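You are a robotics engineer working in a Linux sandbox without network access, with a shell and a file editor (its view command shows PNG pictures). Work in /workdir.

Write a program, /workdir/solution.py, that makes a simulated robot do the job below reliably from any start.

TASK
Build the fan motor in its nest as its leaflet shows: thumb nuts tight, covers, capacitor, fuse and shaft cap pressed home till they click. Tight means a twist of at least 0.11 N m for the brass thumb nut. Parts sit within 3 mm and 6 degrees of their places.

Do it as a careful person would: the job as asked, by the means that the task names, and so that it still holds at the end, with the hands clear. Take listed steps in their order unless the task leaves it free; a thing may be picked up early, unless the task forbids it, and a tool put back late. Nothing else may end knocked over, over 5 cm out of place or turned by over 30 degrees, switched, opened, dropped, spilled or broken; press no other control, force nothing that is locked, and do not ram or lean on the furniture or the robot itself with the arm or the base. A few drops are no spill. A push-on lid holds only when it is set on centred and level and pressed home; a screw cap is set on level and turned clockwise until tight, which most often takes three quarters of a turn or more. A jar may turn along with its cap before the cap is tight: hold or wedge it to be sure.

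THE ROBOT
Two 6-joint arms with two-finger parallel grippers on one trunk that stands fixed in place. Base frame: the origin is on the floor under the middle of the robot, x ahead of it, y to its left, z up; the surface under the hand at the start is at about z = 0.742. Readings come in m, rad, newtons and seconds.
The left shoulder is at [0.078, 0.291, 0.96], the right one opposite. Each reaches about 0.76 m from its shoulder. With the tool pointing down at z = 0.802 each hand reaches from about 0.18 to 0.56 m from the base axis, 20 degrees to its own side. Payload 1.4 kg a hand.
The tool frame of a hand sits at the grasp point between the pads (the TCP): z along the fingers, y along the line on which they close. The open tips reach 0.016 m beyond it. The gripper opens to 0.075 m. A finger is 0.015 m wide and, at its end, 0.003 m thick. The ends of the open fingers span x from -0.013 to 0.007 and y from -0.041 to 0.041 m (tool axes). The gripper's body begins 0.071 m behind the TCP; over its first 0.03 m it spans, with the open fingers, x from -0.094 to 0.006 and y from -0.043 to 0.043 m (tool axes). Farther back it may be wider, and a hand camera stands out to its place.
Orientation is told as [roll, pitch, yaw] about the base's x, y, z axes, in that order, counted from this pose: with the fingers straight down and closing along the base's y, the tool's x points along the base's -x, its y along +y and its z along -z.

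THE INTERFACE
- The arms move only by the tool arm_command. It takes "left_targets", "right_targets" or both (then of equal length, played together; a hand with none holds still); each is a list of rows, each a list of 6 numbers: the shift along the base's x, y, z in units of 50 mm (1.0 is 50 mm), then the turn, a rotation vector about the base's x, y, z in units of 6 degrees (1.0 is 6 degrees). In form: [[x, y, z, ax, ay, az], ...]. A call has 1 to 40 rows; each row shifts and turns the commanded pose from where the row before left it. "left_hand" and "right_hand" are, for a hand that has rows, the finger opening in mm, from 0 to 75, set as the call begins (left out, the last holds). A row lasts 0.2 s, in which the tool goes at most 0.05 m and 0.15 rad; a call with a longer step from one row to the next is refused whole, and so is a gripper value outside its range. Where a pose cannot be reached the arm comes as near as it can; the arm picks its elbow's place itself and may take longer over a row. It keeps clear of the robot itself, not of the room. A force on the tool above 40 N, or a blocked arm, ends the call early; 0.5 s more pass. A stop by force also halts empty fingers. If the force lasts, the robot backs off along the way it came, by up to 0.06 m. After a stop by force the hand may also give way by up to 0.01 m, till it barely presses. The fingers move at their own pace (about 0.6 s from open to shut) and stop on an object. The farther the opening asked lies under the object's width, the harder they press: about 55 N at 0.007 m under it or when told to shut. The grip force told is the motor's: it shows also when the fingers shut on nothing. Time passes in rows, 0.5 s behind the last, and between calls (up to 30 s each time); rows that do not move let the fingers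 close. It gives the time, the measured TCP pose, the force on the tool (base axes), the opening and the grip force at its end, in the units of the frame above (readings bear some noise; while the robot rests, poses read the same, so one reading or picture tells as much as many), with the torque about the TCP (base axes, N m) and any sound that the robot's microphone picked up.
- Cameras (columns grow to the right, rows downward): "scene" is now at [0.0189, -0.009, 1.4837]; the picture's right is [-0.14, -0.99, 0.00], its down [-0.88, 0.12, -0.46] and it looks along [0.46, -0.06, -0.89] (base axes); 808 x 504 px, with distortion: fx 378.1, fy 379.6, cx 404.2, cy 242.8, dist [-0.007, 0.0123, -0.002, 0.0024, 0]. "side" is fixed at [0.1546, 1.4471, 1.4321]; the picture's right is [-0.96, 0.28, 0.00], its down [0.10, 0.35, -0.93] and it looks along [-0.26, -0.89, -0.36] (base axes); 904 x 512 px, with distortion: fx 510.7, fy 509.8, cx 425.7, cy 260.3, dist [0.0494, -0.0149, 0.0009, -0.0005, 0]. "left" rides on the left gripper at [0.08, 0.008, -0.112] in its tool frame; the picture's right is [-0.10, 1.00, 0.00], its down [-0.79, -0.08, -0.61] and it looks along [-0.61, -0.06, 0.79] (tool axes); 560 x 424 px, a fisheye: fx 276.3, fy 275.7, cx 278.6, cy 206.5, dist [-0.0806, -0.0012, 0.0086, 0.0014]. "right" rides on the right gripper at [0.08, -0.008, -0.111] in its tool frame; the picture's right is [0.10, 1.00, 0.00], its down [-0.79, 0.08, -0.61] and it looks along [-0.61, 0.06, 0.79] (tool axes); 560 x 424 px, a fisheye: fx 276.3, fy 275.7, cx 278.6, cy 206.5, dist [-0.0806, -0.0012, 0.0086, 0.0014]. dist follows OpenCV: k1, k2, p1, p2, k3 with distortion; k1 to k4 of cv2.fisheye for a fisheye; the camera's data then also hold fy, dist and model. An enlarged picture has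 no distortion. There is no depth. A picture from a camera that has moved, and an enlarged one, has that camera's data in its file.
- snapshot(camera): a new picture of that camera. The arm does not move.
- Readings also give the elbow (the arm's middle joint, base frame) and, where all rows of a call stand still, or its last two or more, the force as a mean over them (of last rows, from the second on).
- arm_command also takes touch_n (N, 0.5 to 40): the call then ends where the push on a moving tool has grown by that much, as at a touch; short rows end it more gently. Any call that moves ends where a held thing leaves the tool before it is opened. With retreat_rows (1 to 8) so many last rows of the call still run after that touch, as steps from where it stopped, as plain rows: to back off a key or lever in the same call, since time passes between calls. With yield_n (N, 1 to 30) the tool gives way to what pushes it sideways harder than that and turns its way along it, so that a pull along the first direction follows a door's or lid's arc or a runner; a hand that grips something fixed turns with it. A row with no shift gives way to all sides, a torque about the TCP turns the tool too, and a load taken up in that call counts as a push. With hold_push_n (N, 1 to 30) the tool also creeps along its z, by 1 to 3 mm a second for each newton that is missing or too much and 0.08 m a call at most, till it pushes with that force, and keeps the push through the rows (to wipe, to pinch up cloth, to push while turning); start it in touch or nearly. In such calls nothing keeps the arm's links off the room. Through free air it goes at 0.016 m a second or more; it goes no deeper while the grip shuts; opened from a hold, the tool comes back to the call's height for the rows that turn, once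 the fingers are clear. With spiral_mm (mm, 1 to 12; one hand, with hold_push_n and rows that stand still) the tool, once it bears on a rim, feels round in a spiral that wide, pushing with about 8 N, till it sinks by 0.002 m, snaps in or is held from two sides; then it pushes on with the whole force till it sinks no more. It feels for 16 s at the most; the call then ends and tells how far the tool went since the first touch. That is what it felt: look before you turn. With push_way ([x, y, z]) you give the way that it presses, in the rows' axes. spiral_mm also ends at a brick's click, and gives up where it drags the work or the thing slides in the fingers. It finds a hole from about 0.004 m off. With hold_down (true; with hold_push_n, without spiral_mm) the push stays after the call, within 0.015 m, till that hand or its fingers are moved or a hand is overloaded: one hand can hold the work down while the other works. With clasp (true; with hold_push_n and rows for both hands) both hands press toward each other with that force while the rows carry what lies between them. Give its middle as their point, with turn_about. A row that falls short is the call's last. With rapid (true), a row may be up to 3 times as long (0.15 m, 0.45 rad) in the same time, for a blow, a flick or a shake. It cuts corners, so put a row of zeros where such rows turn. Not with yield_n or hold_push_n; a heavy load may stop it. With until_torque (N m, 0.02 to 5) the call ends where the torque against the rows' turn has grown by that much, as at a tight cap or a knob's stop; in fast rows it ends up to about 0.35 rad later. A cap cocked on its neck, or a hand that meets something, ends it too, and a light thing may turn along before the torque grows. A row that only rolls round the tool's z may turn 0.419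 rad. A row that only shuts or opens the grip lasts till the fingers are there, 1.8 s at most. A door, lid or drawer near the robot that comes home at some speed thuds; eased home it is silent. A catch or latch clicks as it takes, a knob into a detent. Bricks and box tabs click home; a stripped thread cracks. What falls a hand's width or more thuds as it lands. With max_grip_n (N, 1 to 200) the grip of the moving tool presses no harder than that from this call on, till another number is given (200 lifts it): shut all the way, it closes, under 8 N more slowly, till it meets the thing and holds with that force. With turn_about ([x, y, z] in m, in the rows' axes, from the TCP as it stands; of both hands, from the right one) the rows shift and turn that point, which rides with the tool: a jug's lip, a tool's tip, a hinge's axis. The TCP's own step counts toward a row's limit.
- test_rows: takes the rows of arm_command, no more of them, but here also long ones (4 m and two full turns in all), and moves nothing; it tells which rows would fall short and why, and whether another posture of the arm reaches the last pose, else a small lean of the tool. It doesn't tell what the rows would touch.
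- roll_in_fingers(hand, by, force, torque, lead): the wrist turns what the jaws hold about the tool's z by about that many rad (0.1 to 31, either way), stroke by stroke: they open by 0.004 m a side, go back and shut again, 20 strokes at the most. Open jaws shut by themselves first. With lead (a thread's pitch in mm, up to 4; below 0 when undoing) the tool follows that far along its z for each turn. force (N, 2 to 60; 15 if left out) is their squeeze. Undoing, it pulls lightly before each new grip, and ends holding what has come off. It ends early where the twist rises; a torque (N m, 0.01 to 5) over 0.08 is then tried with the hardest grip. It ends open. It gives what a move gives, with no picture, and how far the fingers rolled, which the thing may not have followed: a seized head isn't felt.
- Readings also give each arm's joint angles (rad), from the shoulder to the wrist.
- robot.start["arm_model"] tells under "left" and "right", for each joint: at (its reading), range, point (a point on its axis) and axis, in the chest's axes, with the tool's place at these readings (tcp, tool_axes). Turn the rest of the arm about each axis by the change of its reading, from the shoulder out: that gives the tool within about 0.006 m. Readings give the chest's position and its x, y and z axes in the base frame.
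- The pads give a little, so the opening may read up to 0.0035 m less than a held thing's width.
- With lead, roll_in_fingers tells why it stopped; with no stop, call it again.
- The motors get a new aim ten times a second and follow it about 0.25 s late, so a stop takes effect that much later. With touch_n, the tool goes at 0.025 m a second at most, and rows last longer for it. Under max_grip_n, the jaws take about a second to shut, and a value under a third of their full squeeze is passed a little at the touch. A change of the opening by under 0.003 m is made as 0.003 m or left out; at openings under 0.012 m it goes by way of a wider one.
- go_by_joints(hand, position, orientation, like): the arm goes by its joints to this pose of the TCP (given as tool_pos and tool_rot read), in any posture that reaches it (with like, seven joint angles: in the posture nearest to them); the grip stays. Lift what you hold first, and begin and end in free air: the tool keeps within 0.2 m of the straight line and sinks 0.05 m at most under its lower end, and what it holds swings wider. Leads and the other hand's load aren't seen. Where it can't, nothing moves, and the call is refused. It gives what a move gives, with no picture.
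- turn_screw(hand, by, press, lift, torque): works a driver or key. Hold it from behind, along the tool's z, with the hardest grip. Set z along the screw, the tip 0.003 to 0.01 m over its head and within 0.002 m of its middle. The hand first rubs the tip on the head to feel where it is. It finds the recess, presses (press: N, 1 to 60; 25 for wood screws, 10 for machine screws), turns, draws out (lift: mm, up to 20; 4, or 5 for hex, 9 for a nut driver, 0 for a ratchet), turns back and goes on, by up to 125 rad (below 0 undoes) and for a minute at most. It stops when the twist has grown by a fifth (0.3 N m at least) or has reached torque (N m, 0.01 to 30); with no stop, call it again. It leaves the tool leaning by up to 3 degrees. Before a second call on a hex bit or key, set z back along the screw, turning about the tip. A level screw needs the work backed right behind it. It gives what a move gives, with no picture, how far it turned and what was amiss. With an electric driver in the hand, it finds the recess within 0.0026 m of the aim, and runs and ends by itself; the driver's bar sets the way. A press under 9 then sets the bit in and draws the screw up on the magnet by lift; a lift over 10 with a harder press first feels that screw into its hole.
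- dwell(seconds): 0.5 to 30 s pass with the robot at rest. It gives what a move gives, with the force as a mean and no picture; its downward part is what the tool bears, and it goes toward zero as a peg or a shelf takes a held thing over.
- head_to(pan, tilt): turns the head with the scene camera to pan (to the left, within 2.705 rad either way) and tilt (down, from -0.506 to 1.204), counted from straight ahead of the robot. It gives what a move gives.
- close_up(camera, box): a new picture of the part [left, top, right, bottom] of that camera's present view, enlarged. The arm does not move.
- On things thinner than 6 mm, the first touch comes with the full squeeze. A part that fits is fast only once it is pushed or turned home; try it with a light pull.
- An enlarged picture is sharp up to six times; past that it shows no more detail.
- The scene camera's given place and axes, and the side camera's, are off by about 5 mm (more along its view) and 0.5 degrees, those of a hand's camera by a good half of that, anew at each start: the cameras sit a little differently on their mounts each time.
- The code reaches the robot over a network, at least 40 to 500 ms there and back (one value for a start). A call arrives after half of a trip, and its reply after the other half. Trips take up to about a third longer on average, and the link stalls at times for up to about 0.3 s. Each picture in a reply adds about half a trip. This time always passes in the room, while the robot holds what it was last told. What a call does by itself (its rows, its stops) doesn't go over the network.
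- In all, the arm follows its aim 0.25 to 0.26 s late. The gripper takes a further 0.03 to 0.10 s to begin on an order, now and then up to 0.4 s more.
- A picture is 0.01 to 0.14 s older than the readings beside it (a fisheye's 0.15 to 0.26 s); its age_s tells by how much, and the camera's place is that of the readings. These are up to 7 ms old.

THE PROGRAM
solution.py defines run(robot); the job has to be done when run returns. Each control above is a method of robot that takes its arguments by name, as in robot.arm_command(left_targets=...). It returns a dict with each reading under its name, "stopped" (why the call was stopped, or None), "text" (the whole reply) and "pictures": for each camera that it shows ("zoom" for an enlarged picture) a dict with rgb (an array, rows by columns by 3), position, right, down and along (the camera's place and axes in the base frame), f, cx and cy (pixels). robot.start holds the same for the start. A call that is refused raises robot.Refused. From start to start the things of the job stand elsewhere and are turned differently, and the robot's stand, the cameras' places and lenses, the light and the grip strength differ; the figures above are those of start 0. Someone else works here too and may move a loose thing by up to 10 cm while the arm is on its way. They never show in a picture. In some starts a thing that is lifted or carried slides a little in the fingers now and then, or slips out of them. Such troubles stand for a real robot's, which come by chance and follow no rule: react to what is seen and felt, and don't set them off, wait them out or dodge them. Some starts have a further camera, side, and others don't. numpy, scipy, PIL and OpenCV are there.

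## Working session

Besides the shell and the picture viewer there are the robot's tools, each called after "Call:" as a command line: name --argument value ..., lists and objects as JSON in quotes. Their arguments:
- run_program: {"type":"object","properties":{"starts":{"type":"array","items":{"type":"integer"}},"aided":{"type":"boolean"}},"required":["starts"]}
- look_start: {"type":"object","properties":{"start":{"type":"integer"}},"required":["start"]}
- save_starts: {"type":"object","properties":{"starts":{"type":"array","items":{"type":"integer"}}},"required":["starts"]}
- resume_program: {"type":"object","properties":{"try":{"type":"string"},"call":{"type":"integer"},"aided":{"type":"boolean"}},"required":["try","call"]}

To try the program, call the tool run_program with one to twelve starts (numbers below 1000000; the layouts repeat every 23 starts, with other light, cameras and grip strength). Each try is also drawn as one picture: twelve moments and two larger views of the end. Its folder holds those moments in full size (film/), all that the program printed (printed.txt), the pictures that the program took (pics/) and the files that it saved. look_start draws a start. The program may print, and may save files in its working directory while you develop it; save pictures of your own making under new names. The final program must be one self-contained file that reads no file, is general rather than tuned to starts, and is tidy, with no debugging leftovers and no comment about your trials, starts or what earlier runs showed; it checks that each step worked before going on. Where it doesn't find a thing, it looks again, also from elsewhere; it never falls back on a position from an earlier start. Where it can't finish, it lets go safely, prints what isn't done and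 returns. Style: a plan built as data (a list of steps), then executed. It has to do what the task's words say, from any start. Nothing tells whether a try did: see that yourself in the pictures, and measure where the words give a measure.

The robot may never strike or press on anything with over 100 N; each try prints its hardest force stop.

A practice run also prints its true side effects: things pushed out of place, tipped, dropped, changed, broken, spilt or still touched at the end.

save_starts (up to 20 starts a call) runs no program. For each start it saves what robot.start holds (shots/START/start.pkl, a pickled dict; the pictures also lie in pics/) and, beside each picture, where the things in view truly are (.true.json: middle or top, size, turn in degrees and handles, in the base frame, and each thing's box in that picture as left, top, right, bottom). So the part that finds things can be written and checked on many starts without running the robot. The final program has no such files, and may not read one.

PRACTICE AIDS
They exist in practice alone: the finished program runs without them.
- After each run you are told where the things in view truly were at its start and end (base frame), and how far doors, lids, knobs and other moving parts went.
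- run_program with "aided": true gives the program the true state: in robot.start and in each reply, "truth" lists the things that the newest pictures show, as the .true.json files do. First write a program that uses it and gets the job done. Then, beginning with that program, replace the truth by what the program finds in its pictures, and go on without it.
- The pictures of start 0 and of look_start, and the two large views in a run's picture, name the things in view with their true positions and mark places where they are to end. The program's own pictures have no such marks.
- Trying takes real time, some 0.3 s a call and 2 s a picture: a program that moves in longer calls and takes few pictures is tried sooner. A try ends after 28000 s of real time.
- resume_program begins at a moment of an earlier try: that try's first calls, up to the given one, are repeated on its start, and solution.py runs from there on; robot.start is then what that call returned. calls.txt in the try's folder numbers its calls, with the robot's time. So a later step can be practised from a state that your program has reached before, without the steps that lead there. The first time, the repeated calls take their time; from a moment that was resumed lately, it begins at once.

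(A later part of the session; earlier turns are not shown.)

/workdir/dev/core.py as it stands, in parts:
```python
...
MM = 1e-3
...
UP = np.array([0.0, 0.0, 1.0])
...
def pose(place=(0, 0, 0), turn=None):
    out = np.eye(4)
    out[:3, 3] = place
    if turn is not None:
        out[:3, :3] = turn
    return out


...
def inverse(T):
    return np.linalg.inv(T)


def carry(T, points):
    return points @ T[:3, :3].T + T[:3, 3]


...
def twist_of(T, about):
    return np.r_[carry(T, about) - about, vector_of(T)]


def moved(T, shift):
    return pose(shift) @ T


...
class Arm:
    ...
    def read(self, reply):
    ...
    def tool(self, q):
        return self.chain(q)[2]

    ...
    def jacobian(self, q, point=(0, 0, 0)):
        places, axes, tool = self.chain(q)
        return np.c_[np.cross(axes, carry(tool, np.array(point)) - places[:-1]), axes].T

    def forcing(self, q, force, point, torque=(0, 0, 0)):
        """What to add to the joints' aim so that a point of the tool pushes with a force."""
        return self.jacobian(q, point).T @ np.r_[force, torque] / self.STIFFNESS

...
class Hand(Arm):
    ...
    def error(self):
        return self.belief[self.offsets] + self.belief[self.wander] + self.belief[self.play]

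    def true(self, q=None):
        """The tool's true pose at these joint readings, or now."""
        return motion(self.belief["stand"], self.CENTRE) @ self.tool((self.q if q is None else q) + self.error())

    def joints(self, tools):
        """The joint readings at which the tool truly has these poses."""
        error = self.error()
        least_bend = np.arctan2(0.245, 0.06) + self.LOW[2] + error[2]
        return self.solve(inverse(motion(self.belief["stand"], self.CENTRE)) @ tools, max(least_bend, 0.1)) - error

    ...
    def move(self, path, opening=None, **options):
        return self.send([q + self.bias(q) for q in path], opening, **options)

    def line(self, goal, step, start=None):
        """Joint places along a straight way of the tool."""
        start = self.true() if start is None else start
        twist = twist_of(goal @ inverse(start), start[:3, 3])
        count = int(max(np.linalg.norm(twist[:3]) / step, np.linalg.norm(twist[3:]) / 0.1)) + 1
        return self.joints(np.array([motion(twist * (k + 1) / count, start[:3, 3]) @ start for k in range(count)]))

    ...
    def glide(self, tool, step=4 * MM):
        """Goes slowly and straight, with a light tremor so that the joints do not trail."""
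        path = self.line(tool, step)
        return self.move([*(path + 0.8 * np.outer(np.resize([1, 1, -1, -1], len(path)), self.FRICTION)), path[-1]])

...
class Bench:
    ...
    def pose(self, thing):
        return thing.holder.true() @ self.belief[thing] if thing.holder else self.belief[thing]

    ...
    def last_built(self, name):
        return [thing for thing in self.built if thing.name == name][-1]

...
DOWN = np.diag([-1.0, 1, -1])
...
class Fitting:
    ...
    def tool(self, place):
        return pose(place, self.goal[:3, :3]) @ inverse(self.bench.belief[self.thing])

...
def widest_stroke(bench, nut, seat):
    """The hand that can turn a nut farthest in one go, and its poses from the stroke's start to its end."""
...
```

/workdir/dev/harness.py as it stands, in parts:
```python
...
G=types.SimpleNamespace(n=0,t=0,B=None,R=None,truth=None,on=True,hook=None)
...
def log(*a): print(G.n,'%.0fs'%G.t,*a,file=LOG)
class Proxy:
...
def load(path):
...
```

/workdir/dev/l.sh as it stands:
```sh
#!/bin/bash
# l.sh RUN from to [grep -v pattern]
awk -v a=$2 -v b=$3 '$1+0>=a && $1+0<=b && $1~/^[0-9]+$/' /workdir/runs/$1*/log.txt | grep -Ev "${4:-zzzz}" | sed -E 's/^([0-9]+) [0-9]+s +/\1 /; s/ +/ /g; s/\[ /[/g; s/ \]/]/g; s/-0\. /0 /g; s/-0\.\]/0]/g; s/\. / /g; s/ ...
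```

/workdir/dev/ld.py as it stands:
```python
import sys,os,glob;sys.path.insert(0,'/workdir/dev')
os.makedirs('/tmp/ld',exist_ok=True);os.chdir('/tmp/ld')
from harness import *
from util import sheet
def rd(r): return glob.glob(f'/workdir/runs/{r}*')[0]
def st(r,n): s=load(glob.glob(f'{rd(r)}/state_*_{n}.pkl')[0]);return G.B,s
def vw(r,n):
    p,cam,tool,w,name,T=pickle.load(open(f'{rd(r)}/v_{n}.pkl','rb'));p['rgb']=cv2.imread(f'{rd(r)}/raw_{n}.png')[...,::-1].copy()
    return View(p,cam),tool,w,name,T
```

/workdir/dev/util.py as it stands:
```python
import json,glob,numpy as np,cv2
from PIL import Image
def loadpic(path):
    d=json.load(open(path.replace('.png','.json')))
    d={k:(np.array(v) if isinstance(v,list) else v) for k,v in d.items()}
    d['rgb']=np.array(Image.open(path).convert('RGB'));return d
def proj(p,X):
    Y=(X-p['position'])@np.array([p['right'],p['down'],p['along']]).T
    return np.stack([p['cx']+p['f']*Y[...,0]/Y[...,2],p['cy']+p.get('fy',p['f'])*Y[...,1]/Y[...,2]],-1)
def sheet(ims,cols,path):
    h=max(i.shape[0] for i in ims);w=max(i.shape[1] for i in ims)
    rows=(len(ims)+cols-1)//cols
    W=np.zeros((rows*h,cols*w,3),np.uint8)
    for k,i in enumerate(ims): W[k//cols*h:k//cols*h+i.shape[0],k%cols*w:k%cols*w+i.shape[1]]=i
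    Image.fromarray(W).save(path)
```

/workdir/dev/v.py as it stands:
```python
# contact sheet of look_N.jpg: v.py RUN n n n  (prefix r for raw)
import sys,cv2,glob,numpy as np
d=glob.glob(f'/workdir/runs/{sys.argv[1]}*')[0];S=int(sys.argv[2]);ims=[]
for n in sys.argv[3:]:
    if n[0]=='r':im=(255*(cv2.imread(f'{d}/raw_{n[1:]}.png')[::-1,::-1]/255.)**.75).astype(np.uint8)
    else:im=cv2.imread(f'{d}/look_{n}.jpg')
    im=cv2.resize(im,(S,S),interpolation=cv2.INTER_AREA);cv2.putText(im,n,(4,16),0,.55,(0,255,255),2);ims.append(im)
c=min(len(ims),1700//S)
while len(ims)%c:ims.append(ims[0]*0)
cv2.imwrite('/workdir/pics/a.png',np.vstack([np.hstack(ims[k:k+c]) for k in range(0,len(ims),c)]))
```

```bash
cd /workdir && dev/l.sh 025 340 432 "see nest" | sed 's/; the commanded.*//'
```

```text
340 ==== STEP 21 screw the thumb nut tight
341 r travel.settle 24 tcp [419 -19.8 878.7] F [-1.6 -1 -1.1] w27.3 g0
343 see nut ok sup 0.87 n186 d [-0.7 0.4 -0.4] [0.1 -0.2 0] at [31 -30.8 87.5] tilt [-0.3 1] yaw 89.7
344 r screw_down.glide 9 tcp [422.7 -17.7 855.6] F [-0.6 -0.4 0.8] w27.3 g0
345 r screw_down.stroke 26 tcp [411.6 -7.5 853.6] F [-1.9 -2.1 2] w16.8 g34
346 r do.screw_down 27 tcp [419.5 -19.1 851.9] F [-0.2 -0.4 -0.4] w25.8 g0
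347 r screw_down.stroke 26 tcp [411.1 -7.5 850.5] F [-2.2 -2.2 0.7] w16.8 g32
348 r do.screw_down 27 tcp [419.9 -17.5 849.6] F [0.9 0.7 0.2] w25.8 g0
349 STOPPED stopped in row 4 (right hand): the torque grew by the amount asked
349 r screw_down.stroke 26 tcp [418.1 -18.2 849.1] F [-1.5 -0.4 -2.2] w16.8 g32
350 r do.screw_down 4 tcp [423.2 -17.9 852.2] F [-1.7 -1 0] w25.8 g0
351 STOPPED stopped in row 6 (right hand): the torque grew by the amount asked
351 r screw_down.stroke 26 tcp [420.6 -19.9 851.4] F [-2.9 -0.8 -2.1] w16.5 g32
352 r do.screw_down 5 tcp [420.8 -17.6 851.4] F [-3.7 -1.6 -0.5] w26.7 g0
354 see nut ok sup 0.87 n188 d [0 0.3 -1.1] [0 0.1 0] at [30.9 -30.7 86.5] tilt [-0.3 1.1] yaw 89.7
355 r screw_down.stroke 7 tcp [422.5 -18.9 850.9] F [1.5 1.2 3.3] w16.5 g31
356 r do.screw_down 2 tcp [422.8 -19.3 850.6] F [1.2 0.8 1.4] w26.7 g0
357 r screw_down.glide 8 tcp [426 -17.2 875] F [1.8 0 0.2] w26.7 g0
357 ==== STEP 14 set the nut in
357 PLAN nut right pitch 40>40 final True cost 4.7 open 32 goal at [31.5 31.5 92.3] tilt [0 0] yaw -0.0
358 r travel.settle 27 tcp [540.2 -15.4 786.4] F [1.5 0 -1.4] w31.6 g0
359 see nut ok sup 0.84 n168 d [-1.5 2.8 0.2] [0.1 0.6 0] at [4.3 86 0] tilt [0 0.3] yaw 89.8
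360 r take.settle 16 tcp [544.2 -15.1 796.7] F [0.1 -0.5 -0.3] w31.6 g0
361 see nut ok sup 0.83 n170 d [0 -0.6 -0.4] [0 0.2 0] at [4.4 86.1 0] tilt [0.1 0.4] yaw 89.7
362 r take.settle 16 tcp [540.4 -15.2 790.8] F [3.4 1.5 -0.7] w31.6 g0
363 see nut ok sup 0.84 n158 d [0.1 1.9 -0.3] [0.1 -0.1 0.1] at [4 86.2 0] tilt [0.1 0.4] yaw 89.8
364 r take.glide 10 tcp [536.1 4.1 767.3] F [2.5 1.1 0.1] w31.6 g0
365 r home_in.nudge 2 tcp [534.1 5.6 761.9] F [-5.7 -2.2 1] w31.6 g0
366 r take.grip 2 tcp [534.4 6.5 762.3] F [0.9 -0.6 1.4] w16.5 g55
367 r take.settle 20 at [7.2 81 23.4] tilt [-0.3 1.4] yaw 89.7 F [2 0.9 -0.9] w16.8 g55
368 see nut ok sup 0.83 n186 d [-0.7 2.3 0.1] [0 -0.1 0] at [5.7 80.6 23.8] tilt [-0.3 1.4] yaw 89.7
368 PLAN nut right pitch 41>41 final True cost 0.9 open 24 goal at [31.5 31.5 92.3] tilt [0 0] yaw 15.0
369 r travel.settle 38 at [31.9 29.8 118.7] tilt [0.5 -0.2] yaw 15.1 F [0.2 0 -1] w16.5 g55
371 see nut ok sup 0.80 n129 d [0.9 0.6 -0.3] [1.2 -2.4 -0.1] at [34.1 26.8 118.3] tilt [1.2 -2.1] yaw 15.4
372 r line_up.settle 17 at [31 30.4 107.1] tilt [0.2 0.1] yaw 15.0 F [1 0.7 -1.1] w16.5 g55
374 see nut ok sup 0.83 n145 d [0.9 0.6 -0.4] [-0.1 -0.1 0] at [30.7 30.1 107.1] tilt [0.2 0.1] yaw 15.1
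375 r enter.rub 18 at [36.1 23.9 91.5] tilt [-0.9 1.6] yaw 14.9 F [1 0.8 -0.3] w16.5 g55
377 see nut ok sup 0.84 n167 d [0.4 0.3 -0.2] [0.2 -0.1 0] at [35.9 23.5 91.8] tilt [-0.7 1.6] yaw 14.9
378 r enter.glide 6 at [37.7 20.6 104.2] tilt [-0.7 2.1] yaw 14.9 F [-1.5 -1 0.3] w16.5 g55
379 r enter.rub 23 at [35.4 25.8 96.4] tilt [-0.5 1.1] yaw 15.1 F [-0.5 -0.9 0] w16.5 g55
381 see nut ok sup 0.84 n167 d [0.4 0.2 -0.2] [0 0 0] at [35.8 25.8 96.5] tilt [-0.5 1.2] yaw 15.1
382 r enter.glide 4 at [36.5 23.5 101.3] tilt [-0.7 1.6] yaw 14.9 F [0.1 0.5 -0.7] w16.5 g55
383 r enter.rub 22 at [33.2 29 98.1] tilt [-0.3 0.6] yaw 14.9 F [0.2 0.9 0.9] w16.5 g55
385 see nut ok sup 0.84 n167 d [0.1 0.1 0.1] [0.2 -0.4 0] at [33.7 29.5 98.5] tilt [-0.1 0.2] yaw 14.9
386 r enter.rub 15 at [33 29.5 98.2] tilt [-0.1 0.6] yaw 14.8 F [0 0.1 1.1] w16.5 g55
388 see nut ok sup 0.83 n167 d [0.2 0.1 -0.1] [0 -0.1 0] at [33.6 30.1 98.5] tilt [0 0.4] yaw 14.7
389 r enter.rub 15 at [35.1 24 91.1] tilt [-1.5 2.1] yaw 14.9 F [0.9 1.2 -0.2] w16.5 g55
391 see nut ok sup 0.83 n167 d [0 0 0] [0.1 0 0] at [35.7 24.2 90.9] tilt [-1.5 2.1] yaw 14.8
392 r enter.glide 6 at [37.6 21 102] tilt [-1.6 2.6] yaw 14.6 F [-0.5 -0.1 -1.4] w16.5 g55
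393 r enter.rub 23 at [37.1 25.2 90.7] tilt [-1.5 2.1] yaw 14.8 F [0.6 -0.8 -0.3] w16.5 g55
395 see nut ok sup 0.85 n167 d [0.1 0 0] [0 0 0] at [37.7 25.6 90.7] tilt [-1.5 2.1] yaw 14.7
396 r enter.glide 6 at [38.5 23.7 103] tilt [-1.6 2.6] yaw 14.4 F [0.5 -0.1 -0.5] w16.5 g55
397 r enter.rub 22 at [32.3 24.6 89.6] tilt [-1.3 2.4] yaw 14.9 F [-1.9 -1.4 -0.9] w16.5 g55
399 see nut ok sup 0.82 n167 d [0 0 0.2] [0.5 -1.1 0] at [30.7 23.3 89.6] tilt [-0.7 1.4] yaw 15.1
400 r enter.glide 6 at [31.5 21.6 101.6] tilt [-1 1.9] yaw 14.8 F [-1.4 -0.3 -0.3] w16.5 g55
401 r enter.rub 22 at [31.5 29.4 97.7] tilt [-0.4 0.6] yaw 14.7 F [1.2 -0.2 1.7] w16.5 g54
403 see nut ok sup 0.83 n168 d [0 0 0.2] [0.7 -1 0] at [32.3 30.1 98.2] tilt [0.3 -0.5] yaw 14.7
404 r enter.rub 15 at [31.2 25.7 94.6] tilt [-0.9 1.7] yaw 14.9 F [-0.5 -0.5 -0.7] w16.5 g55
406 see nut ok sup 0.83 n168 d [0.2 0.1 0] [0 -0.2 0] at [30.7 25.6 94.5] tilt [-0.9 1.5] yaw 15.0
407 r enter.glide 5 at [32 25.8 105.2] tilt [-0.9 1.6] yaw 14.8 F [-0.6 -1.1 0.6] w16.5 g55
408 r enter.rub 20 at [35.3 24.8 91.4] tilt [-1.2 1.8] yaw 14.9 F [1 0.1 0.1] w16.5 g55
410 see nut ok sup 0.83 n168 d [0 0 0] [0 0.1 0] at [36.2 24.8 91.4] tilt [-1.2 2] yaw 14.9
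411 r enter.glide 6 at [36 23.1 102.6] tilt [-1.3 2.7] yaw 14.8 F [-0.5 -0.8 -0.2] w16.5 g54
412 r enter.rub 22 at [34.5 23.9 88.8] tilt [-1.5 2.6] yaw 15.2 F [0.1 0.1 0.4] w16.5 g55
414 see nut ok sup 0.83 n168 d [0.2 0.1 0] [0.2 -0.3 0] at [33.9 23.6 88.7] tilt [-1.3 2.3] yaw 15.3
415 r enter.glide 6 at [34.7 20.1 101.2] tilt [-1.6 3.1] yaw 15.2 F [0.2 -0.7 -0.3] w16.5 g55
416 r enter.rub 23 at [30 30.4 97.7] tilt [-0.2 0.3] yaw 14.7 F [0 -0.6 0.3] w16.5 g55
418 see nut ok sup 0.83 n168 d [-0.1 0 0.2] [0.2 -0.2 0] at [30.4 30.8 98] tilt [-0.1 0.1] yaw 14.7
419 r enter.rub 15 at [29.2 32.1 97.2] tilt [-0.1 0.1] yaw 14.7 F [-0.1 0.2 -1.1] w16.5 g56
421 see nut ok sup 0.84 n169 d [0 0 0] [0.2 -0.1 0] at [29.8 32.8 97.3] tilt [0 -0.1] yaw 14.6
422 r lower.rub 17 at [29.7 33.3 92.7] tilt [0.2 -0.5] yaw 14.7 F [-0.2 -0.4 -0.2] w16.5 g55
423 r do.let_go 2 tcp [473.1 -16.8 855.7] F [0.4 -0.4 0.3] w16.5 g55
424 r let_go.grip 2 tcp [473.2 -16.7 855.8] F [-0.2 0.6 0.9] w23.5 g0
425 r let_go.glide 8 tcp [473.2 -17.4 874.9] F [-2.1 0 -0.2] w23.5 g0
426 r inspect.settle 16 tcp [473.8 -15.8 875.3] F [0.8 0.9 -0.8] w23.5 g0
428 see nut ok sup 0.77 n188 d [2.4 1.2 -1.6] [-0.3 0.9 0] at [31.3 32.3 91.8] tilt [-0.2 0.8] yaw 15.0
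428 ==== STEP 15 screw the thumb nut tight
429 r travel.settle 35 tcp [483.9 -19.7 877.7] F [-0.8 -0.1 0] w26.4 g0
431 see nut ok sup 0.88 n177 d [-0.8 1.4 -1] [-0.1 -0.3 0.2] at [31.2 32.3 91.5] tilt [-0.2 0.6] yaw 15.0
432 r screw_down.glide 9 tcp [481.2 -20.9 845.8] F [3.2 -0.2 2.6] w26.4 g0
```

```bash
cd /workdir && dev/l.sh 025 433 490 "see nest" | sed 's/; the commanded.*//'
```

```text
433 r screw_down.stroke 13 tcp [474.7 -15.5 845.2] F [3.7 2.4 0.9] w16.8 g32
434 r do.screw_down 14 tcp [479.6 -20.9 848.4] F [-2.7 -0.8 0] w25.8 g0
435 r screw_down.stroke 13 tcp [475.6 -14.9 845.9] F [2.4 2.4 0.8] w16.8 g33
436 r do.screw_down 14 tcp [481.1 -20.8 846.3] F [-2 -1.6 0.3] w25.8 g0
437 r screw_down.stroke 13 tcp [475.6 -15 845.2] F [3.8 3.3 0.3] w16.8 g32
438 r do.screw_down 14 tcp [479.1 -21.2 845.7] F [-4.3 -0.2 -0.2] w25.8 g0
439 r screw_down.stroke 13 tcp [475.6 -14.5 845.2] F [5.4 3.7 0.9] w17.1 g33
440 r do.screw_down 14 tcp [479.8 -21.5 845.9] F [-1.3 -0.3 0.2] w26.1 g0
441 r screw_down.stroke 13 tcp [476.1 -15.8 845.3] F [4 3.4 -0.3] w17.1 g32
442 r do.screw_down 14 tcp [480.4 -21.2 845.4] F [-4.1 -1.8 0.8] w26.1 g0
443 r screw_down.stroke 13 tcp [475.4 -15.5 845.2] F [0.9 0.8 1.4] w16.8 g33
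444 r do.screw_down 14 tcp [480 -21.9 845.9] F [-4.4 -1.2 -0.3] w25.8 g0
445 r screw_down.stroke 13 tcp [474.9 -15.4 845] F [3.4 2.5 1.9] w16.8 g33
446 r do.screw_down 14 tcp [479.4 -20.7 845.6] F [-3.9 -1.4 0] w25.8 g0
447 r screw_down.stroke 13 tcp [476.4 -14.6 845.3] F [5.1 3.3 0.4] w16.8 g33
448 r do.screw_down 14 tcp [480.2 -22.5 845.7] F [-3.6 0 0.7] w25.8 g0
449 r screw_down.stroke 13 tcp [474.9 -15.6 845] F [3.1 2.9 -0.3] w17.1 g33
450 r do.screw_down 14 tcp [479.7 -20.5 845.5] F [-4.5 -1 0.2] w26.1 g0
452 see nut ok sup 0.85 n217 d [0.4 1.5 -1.9] [-0.1 0.2 0.1] at [30.9 32.7 89.8] tilt [-0.2 0.8] yaw 15.0
453 r screw_down.stroke 13 tcp [475.9 -14.4 845.5] F [5.3 3.3 0.7] w16.8 g32
454 r do.screw_down 14 tcp [479.2 -19.5 845.7] F [-3.4 -0.5 1] w25.8 g0
455 r screw_down.stroke 13 tcp [477.1 -13.5 845.6] F [3.9 2 0.4] w16.8 g36
456 r do.screw_down 14 tcp [481.8 -20.8 845.8] F [-3.5 -1.4 0.3] w26.7 g0
457 STOPPED stopped in row 6 (right hand): the torque grew by the amount asked
457 r screw_down.stroke 13 tcp [480.2 -19 845.4] F [-1.4 0.3 -1.8] w17.1 g34
458 r do.screw_down 6 tcp [478.9 -24.2 844.8] F [-2.5 -0.4 -0.5] w26.1 g0
459 r screw_down.stroke 13 tcp [471.5 -17.2 846.7] F [1.7 2 0.8] w16.8 g37
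460 r do.screw_down 14 tcp [479.2 -20.6 845.5] F [-1.8 1 2.1] w25.8 g0
461 STOPPED stopped in row 4 (right hand): the torque grew by the amount asked
461 r screw_down.stroke 13 tcp [480.4 -18.5 846] F [-0.9 0.2 -1.7] w17.1 g33
462 r do.screw_down 4 tcp [479.7 -26 842.5] F [-4.6 -1.3 -0.8] w26.1 g0
463 STOPPED stopped in row 9 (right hand): the held thing left the tool
463 r screw_down.stroke 13 tcp [470.6 -31.4 838.3] F [-0.7 -2.4 1.7] w0.0 g42
464 r do.screw_down 9 tcp [481.1 -27 839.5] F [-4 -0.5 0.3] w26.1 g0
465 r screw_down.stroke 13 tcp [466.5 -28 837.2] F [1.9 0.1 1.2] w0.0 g4
466 r do.screw_down 14 tcp [480.9 -28.7 837.6] F [-0.1 -1.3 0.4] w26.1 g1
467 r screw_down.stroke 13 tcp [466 -28 837.2] F [1.1 0 0.3] w0.0 g23
468 r do.screw_down 14 tcp [480.3 -29.1 836.7] F [-3.5 -1.6 -0.6] w26.1 g0
469 r screw_down.stroke 13 tcp [466.2 -27.9 836.7] F [0.9 -0.7 0.4] w0.0 g9
470 r do.screw_down 14 tcp [480.2 -28.3 836.2] F [-2.4 -2.2 -0.3] w26.1 g0
471 r screw_down.stroke 13 tcp [466.1 -28 837] F [0.8 -1 -0.4] w0.0 g5
472 r do.screw_down 14 tcp [480 -27.4 833.1] F [-4.6 -1.5 -1] w26.1 g0
473 r screw_down.stroke 13 tcp [461.9 -28.6 831.9] F [1.2 0.5 -1.1] w0.0 g0
474 r do.screw_down 14 tcp [479.5 -27.4 833.6] F [0.3 -1.6 -0.4] w26.1 g0
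476 see nut ok sup 0.78 n184 d [-1.3 1.4 -1.9] [-0.3 0.1 0.1] at [30.9 32.5 88.2] tilt [-0.4 0.9] yaw 15.0
477 r screw_down.stroke 13 tcp [459.6 -28.2 831.8] F [0.3 -0.4 0.3] w0.0 g5
478 r do.screw_down 14 tcp [480.3 -27.6 833.9] F [-3.3 -2.9 -1.1] w26.1 g1
479 r screw_down.stroke 13 tcp [462.9 -27.9 831.5] F [1.4 -0.1 0] w0.0 g7
480 r do.screw_down 14 tcp [479.9 -26.5 831.9] F [-2.9 -0.7 -1.6] w26.1 g0
481 r screw_down.stroke 13 tcp [463.1 -27.9 831.4] F [2.5 -0.2 -0.8] w0.0 g19
482 r do.screw_down 14 tcp [479.9 -26.3 831.8] F [-3.2 -1.6 -1.1] w26.1 g0
483 r screw_down.stroke 13 tcp [463.2 -28.3 831.1] F [1.5 0.4 0.5] w0.0 g6
484 r do.screw_down 14 tcp [480.4 -27.8 834] F [-3.2 -2 -0.8] w26.1 g0
485 r screw_down.stroke 13 tcp [462.3 -27.9 831.6] F [1.3 -0.6 -1.2] w0.0 g19
486 r do.screw_down 14 tcp [479.9 -26.8 832.6] F [-1.9 -2.6 -2.4] w26.1 g1
487 r screw_down.stroke 13 tcp [461.2 -28 831] F [-0.1 -0.2 0.5] w0.0 g19
488 r do.screw_down 14 tcp [479.5 -26.6 832.1] F [-2.7 -2.4 -0.3] w26.1 g1
489 r screw_down.stroke 13 tcp [463.5 -27.9 831.2] F [1.7 -1.1 0.8] w0.0 g4
490 r do.screw_down 14 tcp [479.8 -26.9 832.1] F [-3.4 -1.7 -1.6] w26.1 g1
```

```bash
cd /workdir
cat > solution.py <<'E'
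import sys;sys.path.insert(0,'/workdir/dev')
from harness import *
def run(robot):
    G.R=Proxy(robot);nut,plan=load('/workdir/runs/022_start0/state_x3_340.pkl');B=G.B
    seat=carry(B.pose(B.nest),np.array([31.5,-31.5,86.8])*MM)
    nut.fitting=types.SimpleNamespace(hand=B.hands[1])
    h,tools=widest_stroke(B,nut,seat)
    up=h.joints(moved(tools[0],UP*.035))
    def probe(tag):
        for k in range(2):
            h.move([*h.line(moved(tools[0],UP*.035),.01),*(up+np.outer(h.SHAKE,h.FRICTION))])
            log('PROBE',tag,(up-h.q)*1e3,twist_of(h.tool(up)@inverse(h.reading),h.reading[:3,3])*1e3)
    probe('before');h.glide(tools[0])
    q=h.joints(tools)
    for k in range(4):
        s=h.move([q[0],q[0],*q],0,max_grip_n=40,until_torque=.14)
        log('PROBE wrench',h.jacobian(h.q).T@h.wrench/h.STIFFNESS*1e3)
        k=np.argmin(np.abs(q-h.q).sum(1))
        h.move([h.q,h.q,*q[:k+1][::-1]],.027)
    probe('after stops')
    T=h.tool(up+h.trim);t0=G.t
    r=G.R.go_by_joints(hand=h.side,position=T[:3,3].tolist(),orientation=Rotation.from_matrix(T[:3,:3]@DOWN).as_euler('xyz').tolist(),like=list(h.reply[h.side+'_joint angles']))
    h.read(r);h.aim,h.sent=up+h.trim,T
    log('PROBE gbj',G.t-t0,(up-h.q)*1e3)
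    probe('after gbj')
    r=G.R.test_rows(right_targets=[[0,0,0,0,0,0]]);log('PROBE',r.get('text'))
E
```

```text
(no output)
```

Call:
resume_program --try "022_start0" --call 340

```text
start 0: the program ran to its end; ended at 845 s after 17 calls; force stops 0; side effects: none; picture: runs/026_start0/film.png
truly, at the start (base frame, m): stator middle [0.415, 0.197, 0.763], turned 93.0 degrees; rotor middle [0.228, -0.089, 0.809], turned 179.0 degrees; front motor shield middle [0.378, -0.149, 0.756], turned -91.0 degrees; bronze bush middle [0.33, 0.227, 0.752], turned -24.0 degrees; felt ring middle [0.327, 0.165, 0.75], turned 34.0 degrees; red spacer middle [0.456, -0.113, 0.748], turned -16.0 degrees; bronze bush middle [0.535, 0.214, 0.752], turned -158.0 degrees; felt ring middle [0.258, 0.174, 0.75], turned -10.0 degrees; red spacer middle [0.49, 0.253, 0.748], turned -175.0 degrees; brass thumb nut middle [0.524, 0.01, 0.749], turned 156.0 degrees; brass thumb nut middle [0.532, -0.271, 0.749], turned -44.0 degrees; brass thumb nut middle [0.5, -0.114, 0.749], turned 82.0 degrees; brass thumb nut middle [0.311, -0.07, 0.749], turned 128.0 degrees; black bearing cover middle [0.31, 0.086, 0.754], turned -167.0 degrees; blue bearing cover middle [0.259, -0.18, 0.754], turned 12.0 degrees; black capacitor middle [0.289, 0.002, 0.751], turned 65.0 degrees
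truly, at the end (base frame, m): stator middle [0.44, 0.017, 0.801], turned 90.0 degrees; rotor middle [0.44, 0.016, 0.824], turned 174.0 degrees; front motor shield middle [0.44, 0.016, 0.824], turned -90.0 degrees; bronze bush middle [0.33, 0.227, 0.752], turned -24.0 degrees; felt ring middle [0.258, 0.174, 0.75], turned -10.0 degrees; brass thumb nut middle [0.524, 0.01, 0.749], turned 156.0 degrees; brass thumb nut middle [0.532, -0.271, 0.749], turned -44.0 degrees; brass thumb nut middle [0.5, -0.114, 0.749], turned 82.0 degrees; brass thumb nut middle [0.409, -0.015, 0.836], turned 145.0 degrees; black bearing cover middle [0.44, 0.016, 0.768], turned 150.0 degrees; blue bearing cover middle [0.259, -0.18, 0.754], turned 12.0 degrees; black capacitor middle [0.289, 0.002, 0.751], turned 65.0 degrees; white thermal fuse middle [0.413, -0.262, 0.749], turned -53.0 degrees; yellow shaft cap middle [0.539, -0.081, 0.75], turned -162.0 degrees; rear motor frame middle [0.44, 0.016, 0.796], turned -90.0 degrees; drilled block middle [0.515, -0.179, 0.764], turned 90.0 degrees
```

```bash
cd /workdir && grep -E "PROBE|STOPPED|TEXT" runs/026*/log.txt | cut -c1-260
```

```text
341 808s PROBE before [  5.5   5.3 -12.5  -0.7  -8.6   8. ] [ 1.4  2.   0.2 -6.  -8.3  0. ]
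342 812s PROBE before [  5.9   7.1 -14.7   5.8  -8.2   5.3] [ 0.4  1.7  0.1 -7.9 -4.   2.7]
344 817s STOPPED stopped in row 7 (right hand): the torque grew by the amount asked; the commanded pose is now the measured one
344 817s PROBE wrench [ 1.4  7.5  9.9 51.   4.5 20.4]
346 821s STOPPED stopped in row 6 (right hand): the torque grew by the amount asked; the commanded pose is now the measured one
346 821s PROBE wrench [ 1.2 15.9 16.6 65.5 -9.5 19.2]
348 824s STOPPED stopped in row 6 (right hand): the torque grew by the amount asked; the commanded pose is now the measured one
348 824s PROBE wrench [ -0.9  16.7  16.1  58.  -15.1  19.8]
350 827s STOPPED stopped in row 6 (right hand): the torque grew by the amount asked; the commanded pose is now the measured one
350 827s PROBE wrench [ 2.3 17.7 17.  62.6 -6.9 21.7]
352 833s PROBE after stops [  4.5 -19.3  31.8 -30.   -4.7  16.4] [ -0.8   0.7   0.1  -0.8 -11.4  -8.7]
353 837s PROBE after stops [  4.4 -12.1  28.8 -28.3  -3.4  17.5] [ -1.1   0.7  -2.2  -3.4  -5.3 -10. ]
354 837s PROBE gbj 0.6999999999999318 [  2.7 -14.6  33.2 -31.8  -2.8  12.7]
355 841s PROBE after gbj [  0.6 -10.5  23.2 -14.2  -3.9  -1. ] [-1.2 -1.2 -1.3 -2.1 -3.7  2. ]
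356 845s PROBE after gbj [  3.5 -11.   27.1 -15.7  -3.5   0.5] [-2.6 -0.5 -2.  -3.4 -1.3  3.6]
357 845s TEXT every row is in reach
357 845s PROBE every row is in reach
```

```bash
cd /workdir && ls runs/025_start0 | grep state; cat > /tmp/t.py <<'E'
exec(open('/workdir/dev/ld.py').read())
from builtins import print
for n in (357,428):
    B,_=st('025',n);h=B.hands[1];print('trim',h.trim*1e3,'err',h.error()*1e3)
nut=B.last_built('nut');seat=carry(B.pose(B.nest),np.array([31.5,31.5,86.8])*MM);print(seat*1e3)
h,tools=widest_stroke(B,nut,seat);print(len(tools),np.degrees(np.arccos(-tools[0,2,2])))
for T in tools[[0,len(tools)//2,-1]]:
    q=h.joints(T);print(T[:3,3]*1e3,h.true(q)[:3,3]*1e3,np.round(q,2),'forcing',(h.true(q+h.forcing(q,-UP,PAD))-h.true(q))[:3,3]*1e3,'trim',(h.true(q+h.trim)-h.true(q))[:3,3]*1e3)
    J=h.jacobian(q,PAD)[:3];print(np.linalg.eigvalsh(J@np.diag(1/h.STIFFNESS)@J.T)*1e3)
E
python /tmp/t.py; dev/l.sh 025 536 546 "see nest"
```

```text
state_f14_368.pkl
state_s14_357.pkl
state_s15_428.pkl
state_s21_340.pkl
state_x_340.pkl
trim [  0.3  14.2 -36.6  20.    1.5   1.1] err [-32.    5.2 -11.2   8.1   3.6  34.3]
trim [  0.6 -10.7   8.5  -6.2  -2.4  13.1] err [-29.9   0.8  -5.6  20.    7.1  20.7]
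[478.2 -13.9 828.8]
12 44.0
[482.  -21.6 847.3] [482.  -21.6 847.3] [ 0.4  1.  -0.7  1.3  0.8 -1.6] forcing [-0.7 -1.8 -4.3] trim [-0.1 -0.1  2.7]
[2.8 6.3 7.4]
[475.5 -22.1 847.3] [475.5 -22.1 847.3] [ 0.5  0.6  0.2  0.2  0.5 -0.6] forcing [-3.4 -2.7 -5.5] trim [-0.8 -0.   2.8]
[ 1.4  6.4 10.5]
[471.1 -18.8 847.3] [471.1 -18.8 847.3] [ 0.6  0.5  0.3 -0.1 -0.  -0. ] forcing [-4.3 -3.  -6.3] trim [-0.7  0.1  2.9]
[ 1.   6.4 11.6]
536 r do.screw_down 14 tcp [479.7 -26.2 829] F [-1.9 -2.6 -1.4] w26.1 g1
537 r screw_down.stroke 13 tcp [465.9 -28 827.9] F [1 -0.3 0.8] w0.0 g9
538 r do.screw_down 14 tcp [481.2 -26.2 829.6] F [-3 -2.5 -0.2] w26.1 g0
539 r screw_down.stroke 13 tcp [466.1 -27.7 828.3] F [1 -0.7 1.2] w0.0 g14
540 r do.screw_down 14 tcp [480.8 -26.4 830.2] F [-1.7 -3.5 -0.2] w25.8 g0
541 r screw_down.stroke 13 tcp [465.4 -27.8 826.9] F [0.5 -2.4 -0.1] w0.0 g8
542 r do.screw_down 14 tcp [481 -25.9 829] F [1.4 -2 -0.2] w26.1 g0
543 r do.screw_down 2 tcp [481 -25.9 828.9] F [-1 -1.5 1.4] w26.1 g0
544 r screw_down.glide 9 tcp [480.1 -28 833] F [-1.3 -0.1 -2.2] w26.1 g1
544 PRINT Trouble: the nut does not come tight
545 r clear_hands.park 32 tcp [118.3 -510.6 986.5] F [0.8 -0.9 1] w26.1 g0
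545 Traceback (most recent call last):
```

```bash
cd /workdir && ls runs/025_start0 | grep look_ | tail -12 | tr '\n' ' '; python dev/v.py 025 420 r451 r475 r452 r476
```

```text
look_430.jpg look_431.jpg look_451.jpg look_452.jpg look_475.jpg look_476.jpg look_495.jpg look_496.jpg look_513.jpg look_514.jpg look_533.jpg look_534.jpg 
```

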